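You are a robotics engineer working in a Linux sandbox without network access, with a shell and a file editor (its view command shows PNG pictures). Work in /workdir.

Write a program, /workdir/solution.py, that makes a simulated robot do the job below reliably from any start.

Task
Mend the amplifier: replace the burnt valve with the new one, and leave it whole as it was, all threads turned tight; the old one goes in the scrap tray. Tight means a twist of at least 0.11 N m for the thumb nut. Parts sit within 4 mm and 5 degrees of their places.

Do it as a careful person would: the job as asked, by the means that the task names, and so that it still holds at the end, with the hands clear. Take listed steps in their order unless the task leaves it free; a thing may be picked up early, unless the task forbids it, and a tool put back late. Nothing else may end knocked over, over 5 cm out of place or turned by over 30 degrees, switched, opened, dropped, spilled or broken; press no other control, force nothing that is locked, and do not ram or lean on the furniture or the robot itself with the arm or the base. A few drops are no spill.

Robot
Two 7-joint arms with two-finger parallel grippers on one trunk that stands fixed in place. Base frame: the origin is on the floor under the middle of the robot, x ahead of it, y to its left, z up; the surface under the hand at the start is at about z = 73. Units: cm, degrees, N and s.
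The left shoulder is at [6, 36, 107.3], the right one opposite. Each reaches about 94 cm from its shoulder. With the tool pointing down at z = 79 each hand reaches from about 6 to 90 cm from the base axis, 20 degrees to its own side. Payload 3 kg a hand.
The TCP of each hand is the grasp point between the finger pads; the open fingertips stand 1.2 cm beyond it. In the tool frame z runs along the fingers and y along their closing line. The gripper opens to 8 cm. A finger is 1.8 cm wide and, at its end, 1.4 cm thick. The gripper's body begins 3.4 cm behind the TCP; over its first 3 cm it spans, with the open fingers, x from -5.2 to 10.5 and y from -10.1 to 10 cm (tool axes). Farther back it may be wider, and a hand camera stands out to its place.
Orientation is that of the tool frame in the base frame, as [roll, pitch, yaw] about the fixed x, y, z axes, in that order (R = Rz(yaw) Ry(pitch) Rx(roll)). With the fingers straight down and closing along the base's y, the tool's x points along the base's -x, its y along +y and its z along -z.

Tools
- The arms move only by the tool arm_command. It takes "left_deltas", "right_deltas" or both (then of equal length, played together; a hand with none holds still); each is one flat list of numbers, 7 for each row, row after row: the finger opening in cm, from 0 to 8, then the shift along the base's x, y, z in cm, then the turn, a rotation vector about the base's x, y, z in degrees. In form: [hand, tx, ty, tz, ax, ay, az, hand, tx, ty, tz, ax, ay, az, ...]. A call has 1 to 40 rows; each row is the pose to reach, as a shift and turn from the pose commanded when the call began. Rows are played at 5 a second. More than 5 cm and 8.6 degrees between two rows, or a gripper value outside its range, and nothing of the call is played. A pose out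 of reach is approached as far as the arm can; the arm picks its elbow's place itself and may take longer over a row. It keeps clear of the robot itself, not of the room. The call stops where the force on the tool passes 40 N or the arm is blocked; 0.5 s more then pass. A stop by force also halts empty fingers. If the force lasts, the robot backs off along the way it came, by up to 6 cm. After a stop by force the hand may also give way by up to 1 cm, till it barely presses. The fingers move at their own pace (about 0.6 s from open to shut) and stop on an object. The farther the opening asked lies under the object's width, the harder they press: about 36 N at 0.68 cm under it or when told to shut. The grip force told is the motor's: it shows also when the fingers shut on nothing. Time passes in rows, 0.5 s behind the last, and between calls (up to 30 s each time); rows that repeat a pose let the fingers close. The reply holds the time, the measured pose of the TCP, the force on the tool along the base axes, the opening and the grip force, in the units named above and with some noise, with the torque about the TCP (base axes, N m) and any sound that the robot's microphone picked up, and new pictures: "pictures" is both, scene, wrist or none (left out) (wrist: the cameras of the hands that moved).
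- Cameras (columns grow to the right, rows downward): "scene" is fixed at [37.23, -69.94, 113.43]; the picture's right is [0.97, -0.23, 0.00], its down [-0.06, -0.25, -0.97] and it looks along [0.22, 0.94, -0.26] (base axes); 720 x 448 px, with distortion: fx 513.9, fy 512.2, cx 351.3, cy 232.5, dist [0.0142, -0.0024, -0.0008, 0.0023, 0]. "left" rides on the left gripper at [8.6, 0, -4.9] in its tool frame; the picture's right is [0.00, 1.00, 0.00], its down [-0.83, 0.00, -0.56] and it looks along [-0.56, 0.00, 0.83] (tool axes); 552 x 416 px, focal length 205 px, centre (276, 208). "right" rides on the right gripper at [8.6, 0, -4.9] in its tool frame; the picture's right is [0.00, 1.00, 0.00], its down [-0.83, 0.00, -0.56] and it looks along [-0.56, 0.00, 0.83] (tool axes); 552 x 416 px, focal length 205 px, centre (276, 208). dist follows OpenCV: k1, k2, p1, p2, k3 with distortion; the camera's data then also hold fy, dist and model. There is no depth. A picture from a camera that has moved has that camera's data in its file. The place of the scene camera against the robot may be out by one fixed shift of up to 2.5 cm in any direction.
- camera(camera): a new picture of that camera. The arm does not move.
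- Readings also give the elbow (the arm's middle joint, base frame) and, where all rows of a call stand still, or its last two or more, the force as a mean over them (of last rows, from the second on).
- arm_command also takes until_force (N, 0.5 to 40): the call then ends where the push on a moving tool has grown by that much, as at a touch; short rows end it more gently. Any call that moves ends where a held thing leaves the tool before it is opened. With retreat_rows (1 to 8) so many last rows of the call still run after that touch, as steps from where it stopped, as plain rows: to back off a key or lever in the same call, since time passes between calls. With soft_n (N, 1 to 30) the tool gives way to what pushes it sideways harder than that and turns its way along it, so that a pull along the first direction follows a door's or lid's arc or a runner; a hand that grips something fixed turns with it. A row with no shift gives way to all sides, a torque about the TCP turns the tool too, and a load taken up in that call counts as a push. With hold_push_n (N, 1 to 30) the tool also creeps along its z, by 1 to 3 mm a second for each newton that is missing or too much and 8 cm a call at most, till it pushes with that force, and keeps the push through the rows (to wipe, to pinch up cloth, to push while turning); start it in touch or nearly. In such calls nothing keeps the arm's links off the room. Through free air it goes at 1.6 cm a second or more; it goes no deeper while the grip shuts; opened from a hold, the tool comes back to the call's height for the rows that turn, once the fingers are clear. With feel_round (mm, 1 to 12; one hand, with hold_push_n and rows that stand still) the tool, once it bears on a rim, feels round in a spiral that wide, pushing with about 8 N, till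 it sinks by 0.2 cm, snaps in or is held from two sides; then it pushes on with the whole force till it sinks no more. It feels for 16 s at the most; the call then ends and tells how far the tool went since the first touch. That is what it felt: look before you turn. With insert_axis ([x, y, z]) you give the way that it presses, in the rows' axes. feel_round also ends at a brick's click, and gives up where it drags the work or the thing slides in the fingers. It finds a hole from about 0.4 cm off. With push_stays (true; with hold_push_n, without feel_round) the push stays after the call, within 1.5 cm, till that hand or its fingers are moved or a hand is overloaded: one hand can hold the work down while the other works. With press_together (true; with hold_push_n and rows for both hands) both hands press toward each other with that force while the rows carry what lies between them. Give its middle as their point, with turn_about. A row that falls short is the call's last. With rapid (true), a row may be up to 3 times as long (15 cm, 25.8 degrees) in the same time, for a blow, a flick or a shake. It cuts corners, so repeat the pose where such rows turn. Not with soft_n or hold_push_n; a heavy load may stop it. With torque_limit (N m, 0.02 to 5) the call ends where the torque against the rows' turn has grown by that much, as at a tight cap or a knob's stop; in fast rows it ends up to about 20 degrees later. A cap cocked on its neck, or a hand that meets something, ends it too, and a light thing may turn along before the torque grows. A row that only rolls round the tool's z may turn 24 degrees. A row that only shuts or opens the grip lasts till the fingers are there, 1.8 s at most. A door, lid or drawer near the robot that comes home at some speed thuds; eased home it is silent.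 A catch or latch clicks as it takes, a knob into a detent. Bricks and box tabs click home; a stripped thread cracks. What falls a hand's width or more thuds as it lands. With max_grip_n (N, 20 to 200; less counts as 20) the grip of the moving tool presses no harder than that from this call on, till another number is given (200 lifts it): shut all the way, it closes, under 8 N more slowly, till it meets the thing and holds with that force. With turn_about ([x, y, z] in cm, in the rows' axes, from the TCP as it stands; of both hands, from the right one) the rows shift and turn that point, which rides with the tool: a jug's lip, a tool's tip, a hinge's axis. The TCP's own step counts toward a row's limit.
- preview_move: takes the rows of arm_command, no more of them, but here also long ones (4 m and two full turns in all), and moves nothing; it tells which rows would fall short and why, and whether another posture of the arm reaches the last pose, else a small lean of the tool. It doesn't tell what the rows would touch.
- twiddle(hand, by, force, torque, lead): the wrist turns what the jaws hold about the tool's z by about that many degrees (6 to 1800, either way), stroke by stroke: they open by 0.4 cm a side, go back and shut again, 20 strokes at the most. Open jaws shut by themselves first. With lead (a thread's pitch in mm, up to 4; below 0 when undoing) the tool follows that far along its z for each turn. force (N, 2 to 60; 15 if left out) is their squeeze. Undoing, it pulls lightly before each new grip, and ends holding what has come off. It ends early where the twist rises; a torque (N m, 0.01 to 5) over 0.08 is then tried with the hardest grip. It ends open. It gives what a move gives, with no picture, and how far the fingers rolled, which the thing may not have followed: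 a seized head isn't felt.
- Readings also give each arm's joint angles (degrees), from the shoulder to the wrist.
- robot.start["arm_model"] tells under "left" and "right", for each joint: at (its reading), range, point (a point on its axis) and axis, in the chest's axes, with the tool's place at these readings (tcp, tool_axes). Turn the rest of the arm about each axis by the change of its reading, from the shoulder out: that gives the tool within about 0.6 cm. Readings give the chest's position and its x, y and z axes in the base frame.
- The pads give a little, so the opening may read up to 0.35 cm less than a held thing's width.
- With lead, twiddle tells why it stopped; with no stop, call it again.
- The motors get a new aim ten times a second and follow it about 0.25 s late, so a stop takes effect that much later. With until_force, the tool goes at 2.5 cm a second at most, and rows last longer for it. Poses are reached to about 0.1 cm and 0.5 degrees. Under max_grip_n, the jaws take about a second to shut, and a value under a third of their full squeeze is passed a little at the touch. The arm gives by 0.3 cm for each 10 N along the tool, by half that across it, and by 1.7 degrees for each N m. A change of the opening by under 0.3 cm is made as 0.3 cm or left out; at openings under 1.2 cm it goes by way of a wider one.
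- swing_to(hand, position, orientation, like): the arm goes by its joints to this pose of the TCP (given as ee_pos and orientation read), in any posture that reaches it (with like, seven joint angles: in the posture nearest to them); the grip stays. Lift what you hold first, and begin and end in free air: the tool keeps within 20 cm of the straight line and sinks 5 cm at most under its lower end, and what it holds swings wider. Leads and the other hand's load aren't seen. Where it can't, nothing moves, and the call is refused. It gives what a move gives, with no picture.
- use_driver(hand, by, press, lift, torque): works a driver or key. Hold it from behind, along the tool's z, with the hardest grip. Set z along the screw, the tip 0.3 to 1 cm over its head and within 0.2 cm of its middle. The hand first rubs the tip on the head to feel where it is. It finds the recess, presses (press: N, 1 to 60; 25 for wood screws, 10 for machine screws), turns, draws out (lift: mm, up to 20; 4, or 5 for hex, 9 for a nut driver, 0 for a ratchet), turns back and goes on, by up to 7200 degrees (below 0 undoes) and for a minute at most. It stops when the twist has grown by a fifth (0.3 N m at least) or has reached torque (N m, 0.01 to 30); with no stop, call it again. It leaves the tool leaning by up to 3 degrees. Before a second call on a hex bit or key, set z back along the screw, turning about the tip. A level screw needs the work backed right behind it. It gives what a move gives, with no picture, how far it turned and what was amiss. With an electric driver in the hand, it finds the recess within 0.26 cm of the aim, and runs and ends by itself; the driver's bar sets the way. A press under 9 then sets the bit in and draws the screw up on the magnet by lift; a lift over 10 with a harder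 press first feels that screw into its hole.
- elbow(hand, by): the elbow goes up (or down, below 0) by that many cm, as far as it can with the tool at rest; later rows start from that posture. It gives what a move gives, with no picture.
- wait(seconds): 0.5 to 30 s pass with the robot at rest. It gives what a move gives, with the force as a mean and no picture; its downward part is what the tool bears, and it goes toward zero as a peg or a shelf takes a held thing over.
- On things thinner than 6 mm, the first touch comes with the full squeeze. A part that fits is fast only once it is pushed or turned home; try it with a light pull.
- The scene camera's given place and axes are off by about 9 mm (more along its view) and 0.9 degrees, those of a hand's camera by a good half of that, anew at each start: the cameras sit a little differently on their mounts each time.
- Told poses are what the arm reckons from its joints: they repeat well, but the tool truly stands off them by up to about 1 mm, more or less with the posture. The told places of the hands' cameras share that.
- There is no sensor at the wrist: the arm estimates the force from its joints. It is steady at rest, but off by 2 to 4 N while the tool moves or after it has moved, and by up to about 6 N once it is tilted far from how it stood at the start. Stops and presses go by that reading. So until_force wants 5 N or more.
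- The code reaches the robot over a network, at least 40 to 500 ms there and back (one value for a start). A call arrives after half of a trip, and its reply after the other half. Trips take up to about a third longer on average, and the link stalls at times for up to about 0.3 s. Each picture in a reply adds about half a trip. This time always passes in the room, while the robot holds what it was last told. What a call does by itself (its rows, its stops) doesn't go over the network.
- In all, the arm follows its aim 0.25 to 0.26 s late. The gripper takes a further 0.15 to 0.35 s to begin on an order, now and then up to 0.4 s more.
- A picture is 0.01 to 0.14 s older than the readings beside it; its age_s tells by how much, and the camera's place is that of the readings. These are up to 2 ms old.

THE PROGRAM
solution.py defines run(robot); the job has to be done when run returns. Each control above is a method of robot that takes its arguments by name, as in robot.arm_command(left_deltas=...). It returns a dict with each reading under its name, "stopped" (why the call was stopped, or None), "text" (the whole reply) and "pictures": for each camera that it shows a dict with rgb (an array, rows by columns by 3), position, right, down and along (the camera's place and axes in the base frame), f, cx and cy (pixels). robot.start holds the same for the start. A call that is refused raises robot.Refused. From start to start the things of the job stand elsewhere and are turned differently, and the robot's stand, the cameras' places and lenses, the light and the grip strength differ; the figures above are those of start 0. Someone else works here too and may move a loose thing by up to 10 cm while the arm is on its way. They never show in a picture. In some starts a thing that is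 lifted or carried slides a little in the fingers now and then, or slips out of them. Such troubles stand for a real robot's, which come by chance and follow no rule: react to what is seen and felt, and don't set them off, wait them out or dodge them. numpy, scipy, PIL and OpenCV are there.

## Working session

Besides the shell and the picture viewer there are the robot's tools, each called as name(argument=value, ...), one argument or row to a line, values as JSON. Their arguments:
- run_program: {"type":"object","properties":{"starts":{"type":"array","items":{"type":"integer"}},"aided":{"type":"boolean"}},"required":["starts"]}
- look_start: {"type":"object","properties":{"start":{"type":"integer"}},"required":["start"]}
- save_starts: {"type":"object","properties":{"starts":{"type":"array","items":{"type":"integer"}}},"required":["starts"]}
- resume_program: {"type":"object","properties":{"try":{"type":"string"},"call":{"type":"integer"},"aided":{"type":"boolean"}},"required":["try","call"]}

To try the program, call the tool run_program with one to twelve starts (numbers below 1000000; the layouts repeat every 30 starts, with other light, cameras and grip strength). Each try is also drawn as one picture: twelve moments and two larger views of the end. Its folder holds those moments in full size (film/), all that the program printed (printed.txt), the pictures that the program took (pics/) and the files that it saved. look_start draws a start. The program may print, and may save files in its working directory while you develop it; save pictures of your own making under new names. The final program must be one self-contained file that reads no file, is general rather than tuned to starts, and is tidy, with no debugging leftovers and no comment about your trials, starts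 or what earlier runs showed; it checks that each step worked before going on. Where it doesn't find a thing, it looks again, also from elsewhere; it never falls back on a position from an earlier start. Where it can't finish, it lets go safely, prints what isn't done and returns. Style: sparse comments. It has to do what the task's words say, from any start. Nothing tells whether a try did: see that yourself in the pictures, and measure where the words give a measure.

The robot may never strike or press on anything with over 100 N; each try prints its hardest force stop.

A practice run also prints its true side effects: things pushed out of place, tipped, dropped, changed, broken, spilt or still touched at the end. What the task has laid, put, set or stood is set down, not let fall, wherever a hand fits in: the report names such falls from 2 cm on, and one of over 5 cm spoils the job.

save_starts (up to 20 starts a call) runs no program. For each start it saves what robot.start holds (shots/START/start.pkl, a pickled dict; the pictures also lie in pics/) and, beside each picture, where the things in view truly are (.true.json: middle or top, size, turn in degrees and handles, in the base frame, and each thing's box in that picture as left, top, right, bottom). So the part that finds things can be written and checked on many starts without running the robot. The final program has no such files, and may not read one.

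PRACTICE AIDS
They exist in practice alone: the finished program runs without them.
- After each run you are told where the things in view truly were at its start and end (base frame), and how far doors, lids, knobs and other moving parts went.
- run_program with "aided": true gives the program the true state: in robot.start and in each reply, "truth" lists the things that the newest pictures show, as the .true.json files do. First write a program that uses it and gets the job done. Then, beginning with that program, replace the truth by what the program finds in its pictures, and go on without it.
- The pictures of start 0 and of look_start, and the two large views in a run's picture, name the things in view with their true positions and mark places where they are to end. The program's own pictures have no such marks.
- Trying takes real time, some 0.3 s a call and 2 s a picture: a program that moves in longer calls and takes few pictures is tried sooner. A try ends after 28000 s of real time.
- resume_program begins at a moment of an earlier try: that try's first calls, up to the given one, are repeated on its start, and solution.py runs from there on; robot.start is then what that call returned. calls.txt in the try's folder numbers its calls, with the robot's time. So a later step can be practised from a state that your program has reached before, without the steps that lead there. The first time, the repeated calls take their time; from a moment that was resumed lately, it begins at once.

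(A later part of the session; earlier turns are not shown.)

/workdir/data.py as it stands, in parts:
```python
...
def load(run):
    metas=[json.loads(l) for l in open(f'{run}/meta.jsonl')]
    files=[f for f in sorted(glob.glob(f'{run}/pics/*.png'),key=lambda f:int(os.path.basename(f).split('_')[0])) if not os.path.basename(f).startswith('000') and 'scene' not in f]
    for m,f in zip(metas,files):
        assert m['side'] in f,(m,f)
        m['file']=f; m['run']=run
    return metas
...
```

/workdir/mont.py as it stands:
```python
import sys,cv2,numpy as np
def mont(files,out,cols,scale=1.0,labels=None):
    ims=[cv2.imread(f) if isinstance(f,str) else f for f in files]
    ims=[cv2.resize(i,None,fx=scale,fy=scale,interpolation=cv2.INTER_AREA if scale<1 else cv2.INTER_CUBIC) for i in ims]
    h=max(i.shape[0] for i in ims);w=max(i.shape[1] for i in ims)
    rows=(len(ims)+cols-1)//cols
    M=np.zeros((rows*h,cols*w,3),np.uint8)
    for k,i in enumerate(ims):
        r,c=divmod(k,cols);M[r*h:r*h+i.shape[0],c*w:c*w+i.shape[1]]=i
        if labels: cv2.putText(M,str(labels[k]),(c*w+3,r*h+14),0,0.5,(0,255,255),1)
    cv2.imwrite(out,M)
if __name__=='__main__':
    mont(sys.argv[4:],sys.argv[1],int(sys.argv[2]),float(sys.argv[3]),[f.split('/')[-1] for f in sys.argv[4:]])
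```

```bash
cd /workdir; cat data.py ev.py t1.py
```

```text
import json,glob,numpy as np,cv2,os
def load(run):
    metas=[json.loads(l) for l in open(f'{run}/meta.jsonl')]
    files=[f for f in sorted(glob.glob(f'{run}/pics/*.png'),key=lambda f:int(os.path.basename(f).split('_')[0])) if not os.path.basename(f).startswith('000') and 'scene' not in f]
    for m,f in zip(metas,files):
        assert m['side'] in f,(m,f)
        m['file']=f; m['run']=run
    return metas
def pic(m):
    P=json.load(open(m['file'].replace('.png','.json'))); P['rgb']=cv2.imread(m['file'])[...,::-1].copy(); return P
def show(run,ns,out='v/a.png',cols=3,scale=1.0):
    from mont import mont
    M={m['n']:m for m in load(run)}
    mont([M[n]['file'] for n in ns],out,cols,scale,[f"{n} {M[n]['tag']}" for n in ns])
if __name__=='__main__':
    import sys
    show('runs/'+sys.argv[1],[int(x) for x in sys.argv[4:]],cols=int(sys.argv[2]),scale=float(sys.argv[3]))
import runpy,sys
from data import *
from mont import mont
G={}
exec(''.join(open(f'src/{f}.py').read() for f in ('core','room','see')+(('things',) if os.path.exists('src/things.py') else ())),G)
globals().update({k:v for k,v in G.items() if not k.startswith('__')})
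def tr(m,name): return [t for t in m['truth'] if t['name']==name]
def draw(view,parts,centre,w=60,size=280,col=(0,0,255)):
    u=view.project(np.array(centre,float)); s=size/w
    im=cv2.warpAffine(view.picture['rgb'][...,::-1],np.array([[s,0,size/2-s*u[0]],[0,s,size/2-s*u[1]]]),(size,size),flags=cv2.INTER_CUBIC)
    for p in parts:
        h=cv2.convexHull(np.float32((view.project(p)-u)*s+size/2)); cv2.polylines(im,[np.int32(h*16)],True,col,1,cv2.LINE_AA,4)
    return im
from ev import *
NUT=[("brass",1,circle(0.62,0,8)),("brass",-0.6,circle(1.25,0,12)),("brass",-0.15,circle(0,0,1))]
def ff(v,p,z):
    n,sh=fit(v,lambda n:[level(n,z)+circle(n[2],0)],[*p.xy,1.0],np.array([.5,.5,.1]),(2,1.5)); return Place(n),sh
for r in ('015_start0','015_start10','015_start19','015_start25'):
  M=load('runs/'+r); C=np.array(tr(M[0],'valve cage')[0]['centre'])
  for side in ('right','left'):
    obs=[]
    for m in M:
        if m['side']==side and m['tag'] in('calib','survey'):
            v=View(pic(m),np.zeros(6))
            for k,(dx,dy) in enumerate(product((-2.8,2.8),(-8.8,8.8))):
                n=level(C,90.2)+[dx,dy,0]
                if side=='left' and dy<0: continue
                if not v.inside(v.project(n),15): continue
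                p,s=search([v],NUT,n,1.5,0.2,[0]); q,sh=ff(v,p,90.2)
                if s>0.5 and sh>0.75: obs.append((v,k,v.project(q.at(z=90.2)),s,sh))
    S=grid((-2.8,2.8),(-8.8,8.8),[0])
    def res(x):
        out=[]
        for v,k,u,*_ in obs:
            v.remount(x[:6]); out+=list(v.project(Place(x[6:8],x[8]).at(*S[k,:2],x[9]))-u)
        return np.array(out+list(0.3*x[:6]/0.5)+[0.3*(x[9]-90.2)/0.06])
    o=least_squares(res,[0]*6+[C[0],C[1],0,90.2],loss='soft_l1',f_scale=0.4); x=o.x
    print(r,side,len(obs),'mount',x[:6].round(2),'amp',(x[6:8]-C[:2]).round(2),x[8:].round(2),'rms',np.sqrt(np.mean(o.fun[:-7]**2)).round(2),'min s',round(min(o[3] for o in obs),2),round(min(o[4] for o in obs),2))
    np.save(f'runs/{r}/mount_{side}.npy',x[:6]); E=[]
    for m in M:
        if m['side']==side and m['tag'] in('nut_on','nut_done','nut_parked','nut_bench'):
            v=View(pic(m),x[:6]); t=min(tr(m,'thumb nut'),key=lambda t:apart(t['centre'],m['pos'])); z=90.2 if t['centre'][2]>80 else 74.3
            p,s=search([v],NUT,level(m['pos'],z),1.5,0.2,[0]); q,sh=ff(v,p,z)
            E.append('%s%.2f,%.2f(%.1f %.1f)'%(m['tag'][4],*(q.xy-t['centre'][:2]),s,sh))
    print('   ',' '.join(E))
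```

```bash
cd /workdir; python3 - <<'E'
from data import *
M=load('runs/015_start0')
print(' '.join(f"{m['n']}:{m['tag']}({m['side'][0]})" for m in M))
E
cat mont.py; python3 data.py 015_start0 3 1.0 1 2 3 15 16 17; cat runs/015_start0/log.txt | head -5; ls shots/0 shots/0/pics; python3 -c "
import json
print(json.load(open('shots/0/pics/000_right.true.json')))" | head -c 3000
```

```text
1:survey(r) 2:survey(r) 3:calib(r) 4:calib(r) 5:calib(r) 6:calib(r) 7:nut_on(r) 8:nut_held(r) 9:nut_spot(r) 10:nut_parked(r) 11:nut_on(r) 12:nut_held(r) 13:nut_spot(r) 14:nut_parked(r) 15:survey(l) 16:survey(l) 17:calib(l) 18:calib(l) 19:calib(l) 20:calib(l) 21:nut_on(l) 22:nut_held(l) 23:nut_spot(l) 24:nut_parked(l) 25:nut_on(l) 26:nut_held(l) 27:nut_spot(l) 28:nut_parked(l) 29:cage_on(l) 30:cage_gripped(l) 31:cage_held(l) 32:cage_spot(l) 33:cage_parked(l) 34:damper_on(l) 35:damper_on(l) 36:damper_held(l) 37:damper_spot(l) 38:damper_parked(l) 39:valves(l) 40:burnt(l) 41:burnt_held(l) 42:burnt_held(l) 43:side12(r) 44:side5(r) 45:top7(l) 46:side_held(r) 47:lying_held(r) 48:tray(r) 49:tray_over(r) 50:tray_done(r) 51:find(r) 52:find(r) 53:hover(r) 54:lying_held(r) 55:relaid(r) 56:find(r) 57:find(r) 58:hover(r) 59:lying_held(r) 60:side_held(r) 61:top7(l) 62:top4(l) 63:side5(r) 64:side12(r) 65:new_held(l) 66:socket(l) 67:socket2(l) 68:new_done(l) 69:damper_bench(l) 70:damper_held(l) 71:damper_over(l) 72:damper_done(l) 73:cage_bench(l) 74:cage_held(l) 75:cage_over(l) 76:cage_near(l) 77:cage_done(l) 78:nut_bench(l) 79:nut_held(l) 80:stud(l) 81:stud2(l) 82:nut_done(l) 83:nut_bench(l) 84:nut_held(l) 85:stud(l) 86:stud2(l) 87:nut_done(l) 88:nut_bench(r) 89:nut_held(r) 90:stud(r) 91:stud2(r) 92:nut_done(r) 93:nut_bench(r) 94:nut_held(r) 95:stud(r) 96:stud2(r) 97:nut_done(r)
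import sys,cv2,numpy as np
def mont(files,out,cols,scale=1.0,labels=None):
    ims=[cv2.imread(f) if isinstance(f,str) else f for f in files]
    ims=[cv2.resize(i,None,fx=scale,fy=scale,interpolation=cv2.INTER_AREA if scale<1 else cv2.INTER_CUBIC) for i in ims]
    h=max(i.shape[0] for i in ims);w=max(i.shape[1] for i in ims)
    rows=(len(ims)+cols-1)//cols
    M=np.zeros((rows*h,cols*w,3),np.uint8)
    for k,i in enumerate(ims):
        r,c=divmod(k,cols);M[r*h:r*h+i.shape[0],c*w:c*w+i.shape[1]]=i
        if labels: cv2.putText(M,str(labels[k]),(c*w+3,r*h+14),0,0.5,(0,255,255),1)
    cv2.imwrite(out,M)
if __name__=='__main__':
    mont(sys.argv[4:],sys.argv[1],int(sys.argv[2]),float(sys.argv[3]),[f.split('/')[-1] for f in sys.argv[4:]])
names ['burnt valve', 'covered pickup', 'guitar bridge', 'open-coil pickup', 'scrap', 'scrap tray', 'tailpiece', 'thumb nut', 'valve', 'valve amp', 'valve cage', 'valve holder']
7 nut_on thumb nut [55.8, 0.2, 89.5] tool [-0.  -0.   6.5] yaw -90.0 tilt 0 gap 3.2 q [ 28  19   8 111  -3  50 102]
7 nut_on thumb nut [61.4, 0.2, 89.5] tool [-2.5  5.   6.5] yaw -90.0 tilt 0 gap 3.2 q [ 28  19   8 111  -3  50 102]
err [ 0.01 -0.04  0.02]
strokes [55.75  0.18 90.8 ] [0.1 0.7 0. ] [  -7.   32.   46.  111.  -31.   49. -110.]
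shots/0:
pics
start.pkl

shots/0/pics:
000_left.json
000_left.png
000_left.true.json
000_right.json
000_right.png
000_right.true.json
000_scene.json
000_scene.png
000_scene.true.json
{'time_s': 0.0, 'things': [{'name': 'valve cage', 'centre': [58.6, 9.0, 85.5], 'size': [20.0, 8.0, 12.7], 'yaw': -90.0, 'tilt': 0, 'foot_top_z': [79.2, 91.9], 'box': [362, 28, 552, 116]}, {'name': 'valve', 'centre': [58.6, 10.2, 83.3], 'size': [3.2, 3.2, 8.8], 'yaw': -90.0, 'tilt': 0, 'foot_top_z': [78.9, 87.6]}, {'name': 'valve', 'centre': [45.6, -5.2, 74.5], 'size': [3.2, 3.2, 8.8], 'yaw': 46.0, 'tilt': 92, 'foot_top_z': [72.6, 76.5]}, {'name': 'thumb nut', 'centre': [55.8, 17.8, 89.5], 'size': [2.0, 1.9, 1.3], 'yaw': -90.0, 'tilt': 0, 'foot_top_z': [88.9, 90.2]}, {'name': 'thumb nut', 'centre': [61.4, 17.8, 89.5], 'size': [2.0, 1.9, 1.3], 'yaw': -90.0, 'tilt': 0, 'foot_top_z': [88.9, 90.2], 'box': [548, 102, 552, 115]}, {'name': 'thumb nut', 'centre': [55.8, 0.2, 89.5], 'size': [2.0, 1.9, 1.3], 'yaw': -90.0, 'tilt': 0, 'foot_top_z': [88.9, 90.2], 'box': [414, 28, 441, 55]}, {'name': 'thumb nut', 'centre': [61.4, 0.2, 89.5], 'size': [2.0, 1.9, 1.3], 'yaw': -90.0, 'tilt': 0, 'foot_top_z': [88.9, 90.2], 'box': [395, 95, 418, 116]}, {'name': 'burnt valve', 'centre': [58.6, 4.4, 83.3], 'size': [3.2, 3.2, 8.8], 'yaw': -90.0, 'tilt': 0, 'foot_top_z': [78.9, 87.6]}, {'name': 'scrap', 'top': [68.3, -14.0, 73.4], 'size': [11.9, 7.9], 'yaw': -90.0}, {'name': 'scrap tray', 'centre': [68.3, -14.0, 74.6], 'size': [12.5, 8.5, 3.2], 'yaw': -90.0, 'tilt': 0, 'foot_top_z': [73.0, 76.2], 'box': [245, 107, 315, 157]}, {'name': 'valve holder', 'centre': [55.3, -12.5, 73.9], 'size': [6.0, 6.0, 1.8], 'yaw': -90.0, 'tilt': 0, 'foot_top_z': [73.0, 74.8], 'box': [270, 22, 311, 70]}, {'name': 'tailpiece', 'centre':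 [71.3, -28.0, 73.7], 'size': [1.9, 10.2, 1.5], 'yaw': -93.0, 'tilt': 0, 'foot_top_z': [73.0, 74.5], 'box': [202, 119, 219, 170]}, {'name': 'covered pickup', 'centre': [56.8, -27.3, 74.2], 'size': [3.8, 8.4, 2.5], 'yaw': -94.0, 'tilt': 0, 'foot_top_z': [73.0, 75.5], 'box': [180, 26, 214, 88]}, {'name': 'valve amp', 'centre': [61.1, 9.0, 81.4], 'size': [25.0, 16.3, 16.9], 'yaw': -90.0, 'tilt': 0, 'foot_top_z': [73.0, 89.9], 'box': [333, 26, 511, 151]}, {'name': 'guitar bridge', 'centre': [70.8, -34.5, 73.6], 'size': [1.3, 8.7, 1.2], 'yaw': -86.0, 'tilt': 0, 'foot_top_z': [73.0, 74.2], 'box': [168, 120, 190, 164]}, {'name': 'open-coil pickup', 'centre': [56.8, -34.5, 74.2], 'size': [3.8, 8.4, 2.5], 'yaw': -87.0, 'tilt': 0, 'foot_top_z': [73.0, 75.5], 'box': [131, 26, 175, 88]}]}
```

View /workdir/v/a.png

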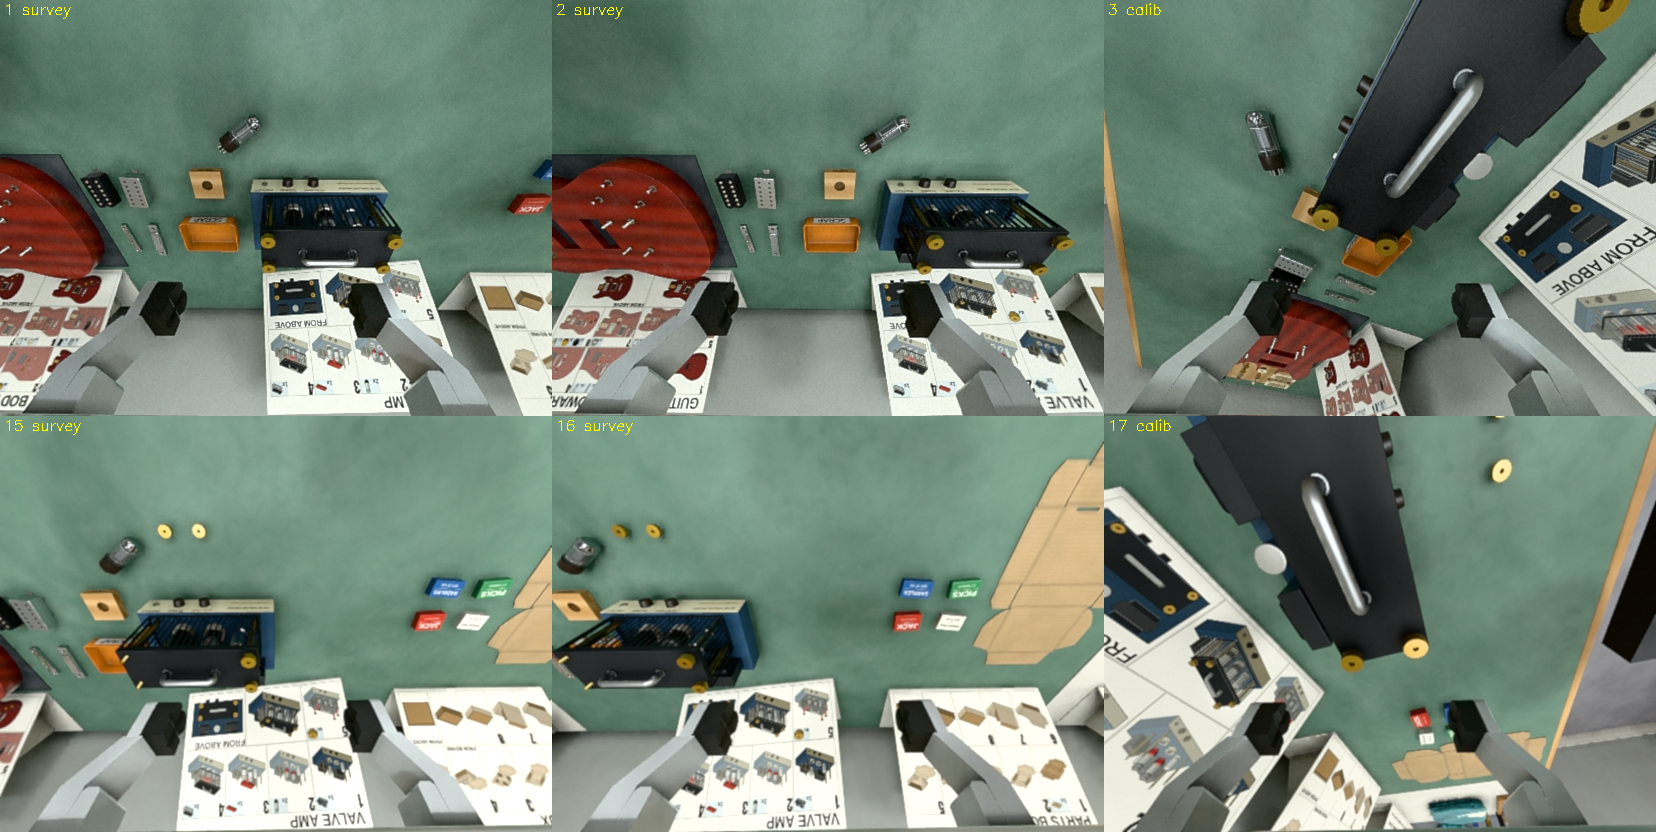

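```bash
cd /workdir; python3 data.py 015_start0 4 0.75 7 8 9 10 29 31 32 33 35 36 37 38 39 40 41 42; cp v/a.png v/b.png; python3 data.py 015_start0 4 0.75 43 44 45 46 47 48 49 50 51 53 54 55 59 60 61 62
```

```text
(no output)
```

View /workdir/v/b.png

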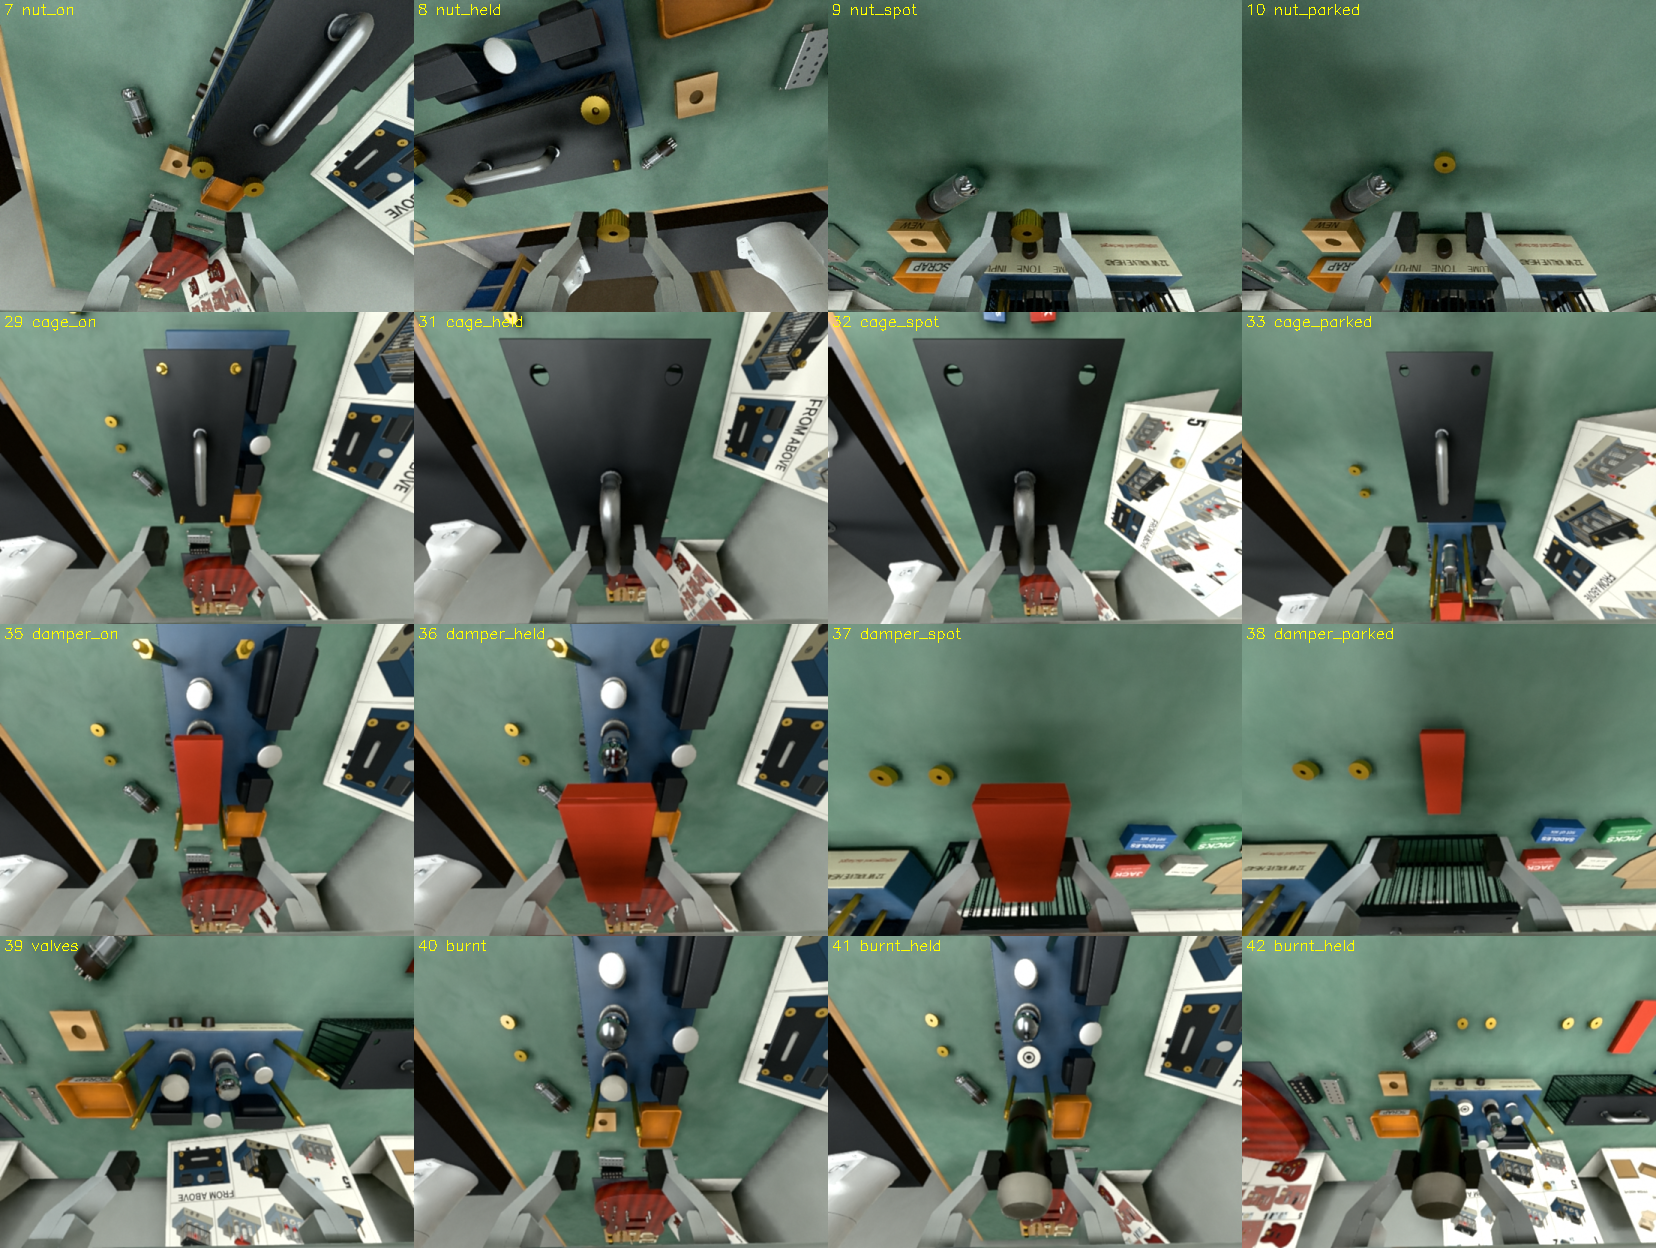

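View /workdir/v/a.png

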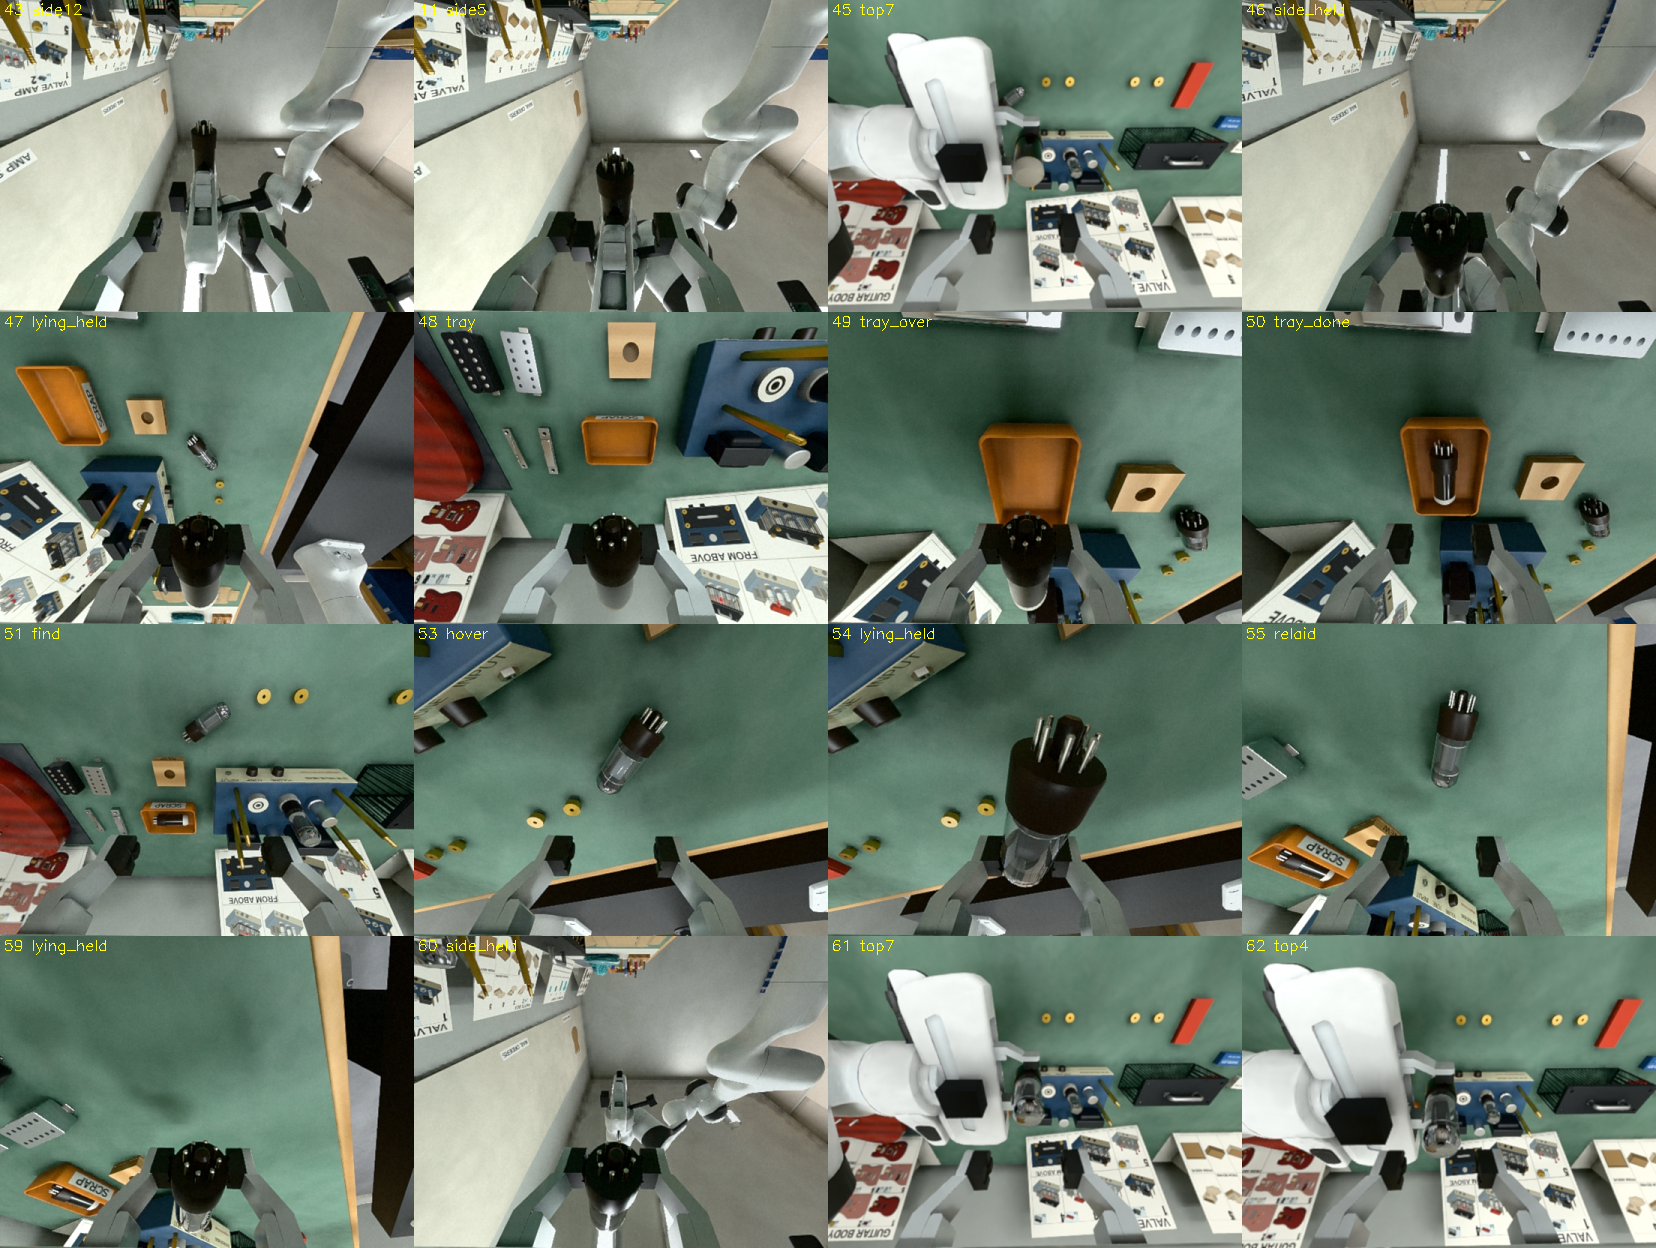

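```bash
cd /workdir; python3 data.py 015_start0 4 0.75 63 64 65 66 67 68 71 72 75 76 77 78 79 80 81 82; cat runs/015_start0/log.txt | cut -c1-170 | sed -n '30,130p'
```

```text
24 nut_parked thumb nut [41.6, 24.7, 73.6] tool [-0.1 -0.1  7.3] yaw -154.0 tilt 0 gap 2.99 q [ 22   8  -4 160   2  12  16]
25 nut_on thumb nut [61.4, 17.8, 89.5] tool [0.  0.  6.5] yaw -90.0 tilt 0 gap 3.29 q [  24   14   -6  118    2   48 -131]
err [ 0.04 -0.01 -0.02]
strokes [61.39 17.8  90.79] [ 0.7 -1.  -0.1] [ 60.  25. -43. 119.  24.  45.  84.]
pull None
26 nut_held thumb nut [61.4, 17.9, 95.3] tool [-0.   0.   0.7] yaw -83.0 tilt 0 gap 1.91 q [ 62  19 -46 118  18  50  88]
27 nut_spot thumb nut [41.6, 30.4, 80.2] tool [-0.   0.   0.8] yaw -165.0 tilt 0 gap 1.91 q [ 65  11 -47 160  35  14 -16]
  stop left 369.2 [41.57 30.38 74.38] stopped in row 6 (left hand): the force on the tool changed by as much as was asked; the commanded pose now lies on the row's line, 
down 74.38
28 nut_parked thumb nut [41.6, 30.4, 73.6] tool [-0.   0.1  7.4] yaw -165.0 tilt 0 gap 3.01 q [ 63  11 -46 161  33  14 -14]
29 cage_on valve cage [58.6, 9.0, 85.5] tool [ 0.1  0.1 12.5] yaw -90.0 tilt 0 gap 4.0 q [ 79  22 -56 115  23  55 -78]
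grip True 0.92
31 cage_held valve cage [58.6, 9.0, 98.1] tool [-0.  -0.   5.9] yaw -90.0 tilt 0 gap 0.92 q [ 82  17 -59 111  17  61 -74]
32 cage_spot valve cage [57.6, 37.0, 98.2] tool [0.  0.  5.8] yaw -90.0 tilt 0 gap 0.92 q [ 75 -13 -74 127 -15  58 -80]
  stop left 392.0 [57.61 36.99 85.25] stopped in row 7 (left hand): the force on the tool changed by as much as was asked; the commanded pose now lies on the row's line, 
down 85.25
33 cage_parked valve cage [57.6, 37.0, 79.3] tool [ 0.  -0.  12.7] yaw -90.0 tilt 0 gap 4.03 q [  61   17  -62  133   23   42 -107]
['burnt valve', 'covered pickup', 'leaflet', 'open-coil pickup', 'scrap', 'scrap tray', 'thumb nut', 'valve', 'valve amp', 'valve cage', 'valve damper', 'valve holder']
35 damper_on valve damper [58.6, 7.3, 87.3] tool [-0.1 -0.   7.7] yaw -90.0 tilt 0 gap 5.52 q [ 77  26 -52 114  26  52 -79]
grip True 3.93
36 damper_held valve damper [58.6, 7.3, 94.7] tool [-0.   0.   0.3] yaw -90.0 tilt 0 gap 3.93 q [ 77  26 -52 114  26  52 -79]
37 damper_spot valve damper [42.6, 39.0, 81.7] tool [ 0.  -0.   0.3] yaw 0.0 tilt 0 gap 3.93 q [ 112  -11 -124  160  -33   16   18]
  stop left 414.9 [42.55 39.04 74.22] stopped in row 6 (left hand): the force on the tool changed by as much as was asked; the commanded pose now lies on the row's line, 
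down 74.22
38 damper_parked valve damper [42.7, 39.0, 73.7] tool [0.  0.1 9.3] yaw 0.0 tilt 0 gap 5.54 q [  95  -14 -109  159  -40   20   24]
40 burnt burnt valve [58.6, 4.4, 83.3] tool [-0.1 -0.1 12.7] yaw -90.0 tilt 0 gap 4.39 q [ 66  23 -38 111  17  52 -70]
grip True 2.9
  heard 432.0 None ['heard: pop']
41 burnt_held burnt valve [58.7, 4.4, 96.7] tool [-0.   0.   2.3] yaw -90.0 tilt 0 gap 2.9 q [ 66  20 -38 109  14  56 -69]
42 burnt_held burnt valve [45.1, -0.1, 99.7] tool [-0.  -0.1  2.3] yaw 0.0 tilt 0 gap 2.9 q [ 88   1 -45 126   1  54  42]
43 side12 burnt valve [45.1, 0.0, 99.7] tool [-2.1 -0.1 12.1] yaw 0.0 tilt 0 gap 4.97 q [  18    8  -12  148   96   89 -156]
in None True 3.08
46 side_held burnt valve [44.9, 0.0, 99.7] tool [-2.1  0.1  0.1] yaw 0.0 tilt 0 gap 3.08 q [  26   12   -3  143  112   80 -156]
47 lying_held burnt valve [45.0, -9.9, 97.6] tool [-2.1 -0.  -0. ] yaw 0.0 tilt 89 gap 3.08 q [ 18  -8  14 143   3  45 -61]
48 tray scrap tray [68.3, -14.0, 74.6] tool [-3.1  0.  21.4] yaw -90.0 tilt 0 gap 3.08 q [ 16  21   5 107  -2  52  22]
tray 0.55 (180, 0, 0, 0, 0, 0)
49 tray_over burnt valve [68.3, -13.9, 82.9] tool [-2.2 -0.   0. ] yaw 0.0 tilt 90 gap 3.08 q [  5  38  14 103 -13  41 -64]
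49 tray_over scrap tray [68.3, -14.0, 74.6] tool [-2.1 -0.   8.3] yaw -90.0 tilt 0 gap 3.08 q [  5  38  14 103 -13  41 -64]
down None [ 68.3  -16.05  75.  ]
50 tray_done burnt valve [68.5, -13.9, 74.9] tool [-2.2 -0.2 10.1] yaw 0.0 tilt 92 gap 3.77 q [  4  36  15 103 -13  43 -64]
{'name': 'valve', 'centre': [45.6, -5.2, 74.5], 'size': [3.2, 3.2, 8.8], 'yaw': 46.0, 'tilt': 92, 'foot_top_z': [72.6, 76.5]}
grasp 0.56 (3, 0, 20, 0) 0.76
53 hover valve [45.6, -5.2, 74.5] tool [2.8 1.  8. ] yaw 46.0 tilt 92 gap 5.2 q [  22   19   17  137  -14   25 -105]
down None
grip True 2.92
54 lying_held valve [46.5, -5.2, 82.6] tool [ 3.6  0.6 -0.1] yaw 65.0 tilt 92 gap 2.92 q [  20   19   19  137  -14   25 -105]
down None
{'name': 'valve', 'centre': [38.2, -19.9, 74.5], 'size': [3.2, 3.2, 8.8], 'yaw': -30.0, 'tilt': 92, 'foot_top_z': [72.6, 76.5]}
grasp 0.91 (-2.05, 0, 0, 0) 1.05
58 hover valve [38.2, -19.9, 74.5] tool [-2.1 -0.   8. ] yaw -30.0 tilt 92 gap 4.3 q [  1   1  23 166  -2  13 -34]
down None
grip True 3.22
59 lying_held valve [38.4, -19.9, 82.5] tool [-2.2 -0.3  0. ] yaw -26.0 tilt 92 gap 3.22 q [ -3   1  27 166  -2  13 -34]
60 side_held valve [45.1, -0.1, 99.8] tool [-2.2 -0.2 -0.1] yaw -80.0 tilt 6 gap 3.22 q [  13   12   11  142  110   78 -157]
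down None True 2.88
65 new_held valve [45.1, -0.1, 99.8] tool [-0.  -0.1  2.3] yaw -80.0 tilt 6 gap 2.88 q [ 86   1 -44 126   1  54  42]
66 socket valve [58.6, 4.3, 97.8] tool [-0.1 -0.1  2.2] yaw -170.0 tilt 6 gap 2.88 q [ 68  20 -41 109  15  57 -69]
67 socket2 valve [58.6, 10.2, 83.3] tool [ 5.8 -0.1  5.7] yaw -90.0 tilt 0 gap 2.88 q [ 64  30 -35 112  24  45 -74]
67 socket2 valve [58.7, 4.3, 86.8] tool [-0.1  0.   2.2] yaw -170.0 tilt 6 gap 2.88 q [ 64  30 -35 112  24  45 -74]
  stop left 555.9 [58.75  4.36 86.68] stopped in row 8 (left hand): the force on the tool changed by as much as was asked; the commanded pose now lies on the row's line, 
touch 86.68 [ 1.1 -0.3  1.3]
  heard 559.7 stopped in row 15 (left hand): the force on the tool changed by as much as was asked; the commanded pose now lies on the row's line, as far along as the too
  stop left 559.7 [58.54  4.66 85.45] stopped in row 15 (left hand): the force on the tool changed by as much as was asked; the commanded pose now lies on the row's line,
press [58.54  4.66 85.45] [-2.9  1.4  4.8] stopped in row 15 (left hand): the force on the tool changed by as much as was asked; the commanded pose now lies on the row's 
69 damper_bench valve damper [42.7, 39.0, 73.7] tool [-0.1  0.1  9.2] yaw 0.0 tilt 0 gap 5.45 q [ 57   6 -58 161  18  17 -18]
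grip True 3.93
70 damper_held valve damper [42.7, 38.9, 82.3] tool [ 0.1 -0.   0.6] yaw 0.0 tilt 0 gap 3.93 q [ 55   6 -55 161  17  17 -17]
71 damper_over valve damper [58.7, 7.3, 94.4] tool [0.1 0.1 0.6] yaw -90.0 tilt 0 gap 3.93 q [ 69  23 -43 114  20  51 -75]
  stop left 587.2 [58.66  7.21 87.88] stopped in row 12 (left hand): the force on the tool changed by as much as was asked; the commanded pose now lies on the row's line,
down 87.88
72 damper_done valve damper [58.7, 7.3, 87.3] tool [0.  0.1 7.7] yaw -90.0 tilt 0 gap 5.54 q [ 68  22 -42 114  19  51 -74]
73 cage_bench valve cage [57.6, 37.0, 79.3] tool [-0.  -0.  12.7] yaw -90.0 tilt 0 gap 4.05 q [  55   14  -56  133   17   40 -104]
grip True 0.92
74 cage_held valve cage [57.6, 37.0, 98.2] tool [-0.   0.   5.8] yaw -90.0 tilt 0 gap 0.92 q [ 61  -7 -60 127  -8  56 -86]
75 cage_over valve cage [58.6, 8.9, 98.2] tool [-0.   0.   5.7] yaw -90.0 tilt 0 gap 0.92 q [ 71  13 -47 112  10  60 -70]
way None
76 cage_near valve cage [58.6, 8.9, 87.4] tool [-0.1  0.   5.8] yaw -90.0 tilt 0 gap 0.92 q [ 67  23 -42 117  20  48 -76]
down None
77 cage_done valve cage [58.7, 9.0, 85.5] tool [-0.   0.1 12.5] yaw -90.0 tilt 0 gap 4.03 q [ 68  18 -43 115  15  53 -73]
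78 nut_bench thumb nut [41.6, 24.7, 73.6] tool [ 0.  -0.1  7.4] yaw -154.0 tilt 0 gap 3.22 q [ 63  11 -39 159  28  14  -3]
grip True 1.89
79 nut_held thumb nut [41.6, 24.7, 80.2] tool [0.  0.  0.8] yaw -154.0 tilt 1 gap 1.89 q [ 62  11 -38 159  28  14  -2]
80 stud thumb nut [55.8, 17.8, 95.2] tool [-0.   0.   0.8] yaw -74.0 tilt 1 gap 1.89 q [ 60   7 -41 129   7  46  95]
  stop left 634.1 [55.79 17.77 91.22] stopped in row 8 (left hand): the force on the tool changed by as much as was asked; the commanded pose now lies on the row's line, 
touch 91.22 [55.79 17.77 91.22] [ 0.6 -0.4  0.3]
  stop left 640.3 [55.78 17.81 90.78] stopped in row 3 (left hand): it sank and bears again, or is held from two sides; the commanded pose is now the measured one
feel stopped in row 3 (left hand): it sank and bears again, or is held from two sides; the commanded pose is now the measured one [55.78 17.81 90.78]
strokes [55.78 17.84 90.27] [ 0.8 -0.6  1.6] [  30.   12.  -10.  131.    3.   37. -132.]
82 nut_done thumb nut [55.8, 17.8, 89.5] tool [-0.1  0.   6.5] yaw -108.0 tilt 0 gap 2.76 q [  30    6  -10  130    1   45 -131]
83 nut_bench thumb nut [41.6, 30.4, 73.6] tool [-0.1 -0.   7.4] yaw -165.0 tilt 0 gap 3.17 q [ 14   6  -5 162   2  12   7]
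grip True 1.91
84 nut_held thumb nut [41.6, 30.4, 80.2] tool [ 0.  -0.   0.8] yaw -165.0 tilt 0 gap 1.91 q [ 15   6  -5 162   3  12   7]
85 stud thumb nut [55.8, 17.8, 89.5] tool [0.7 5.6 6.5] yaw -108.0 tilt 0 gap 1.91 q [ 15  14   3 118  -1  48 101]
85 stud thumb nut [61.4, 17.7, 95.2] tool [0.  0.  0.8] yaw -83.0 tilt 0 gap 1.91 q [ 15  14   3 118  -1  48 101]
  stop left 731.7 [61.36 17.85 90.8 ] stopped in row 10 (left hand): the force on the tool changed by as much as was asked; the commanded pose now lies on the row's line,
touch 90.8 [61.36 17.85 90.8 ] [ 0.5 -0.5  2. ]
strokes [61.32 17.78 90.33] [-3.8  2.5  1.2] [ -16.   23.   35.  119.  -19.   43. -117.]
87 nut_done thumb nut [55.8, 17.8, 89.5] tool [-4.7 -3.   6.5] yaw -108.0 tilt 0 gap 2.85 q [ -18   17   38  118  -14   50 -120]
87 nut_done thumb nut [61.4, 17.8, 89.5] tool [ 0.1 -0.1  6.5] yaw -113.0 tilt 0 gap 2.85 q [ -18   17   38  118  -14   50 -120]
88 nut_bench thumb nut [41.6, 3.6, 73.6] tool [-0.1  0.   7.4] yaw 105.0 tilt 0 gap 3.17 q [  7  32  38 128 -38  32  74]
grip True 1.84
```

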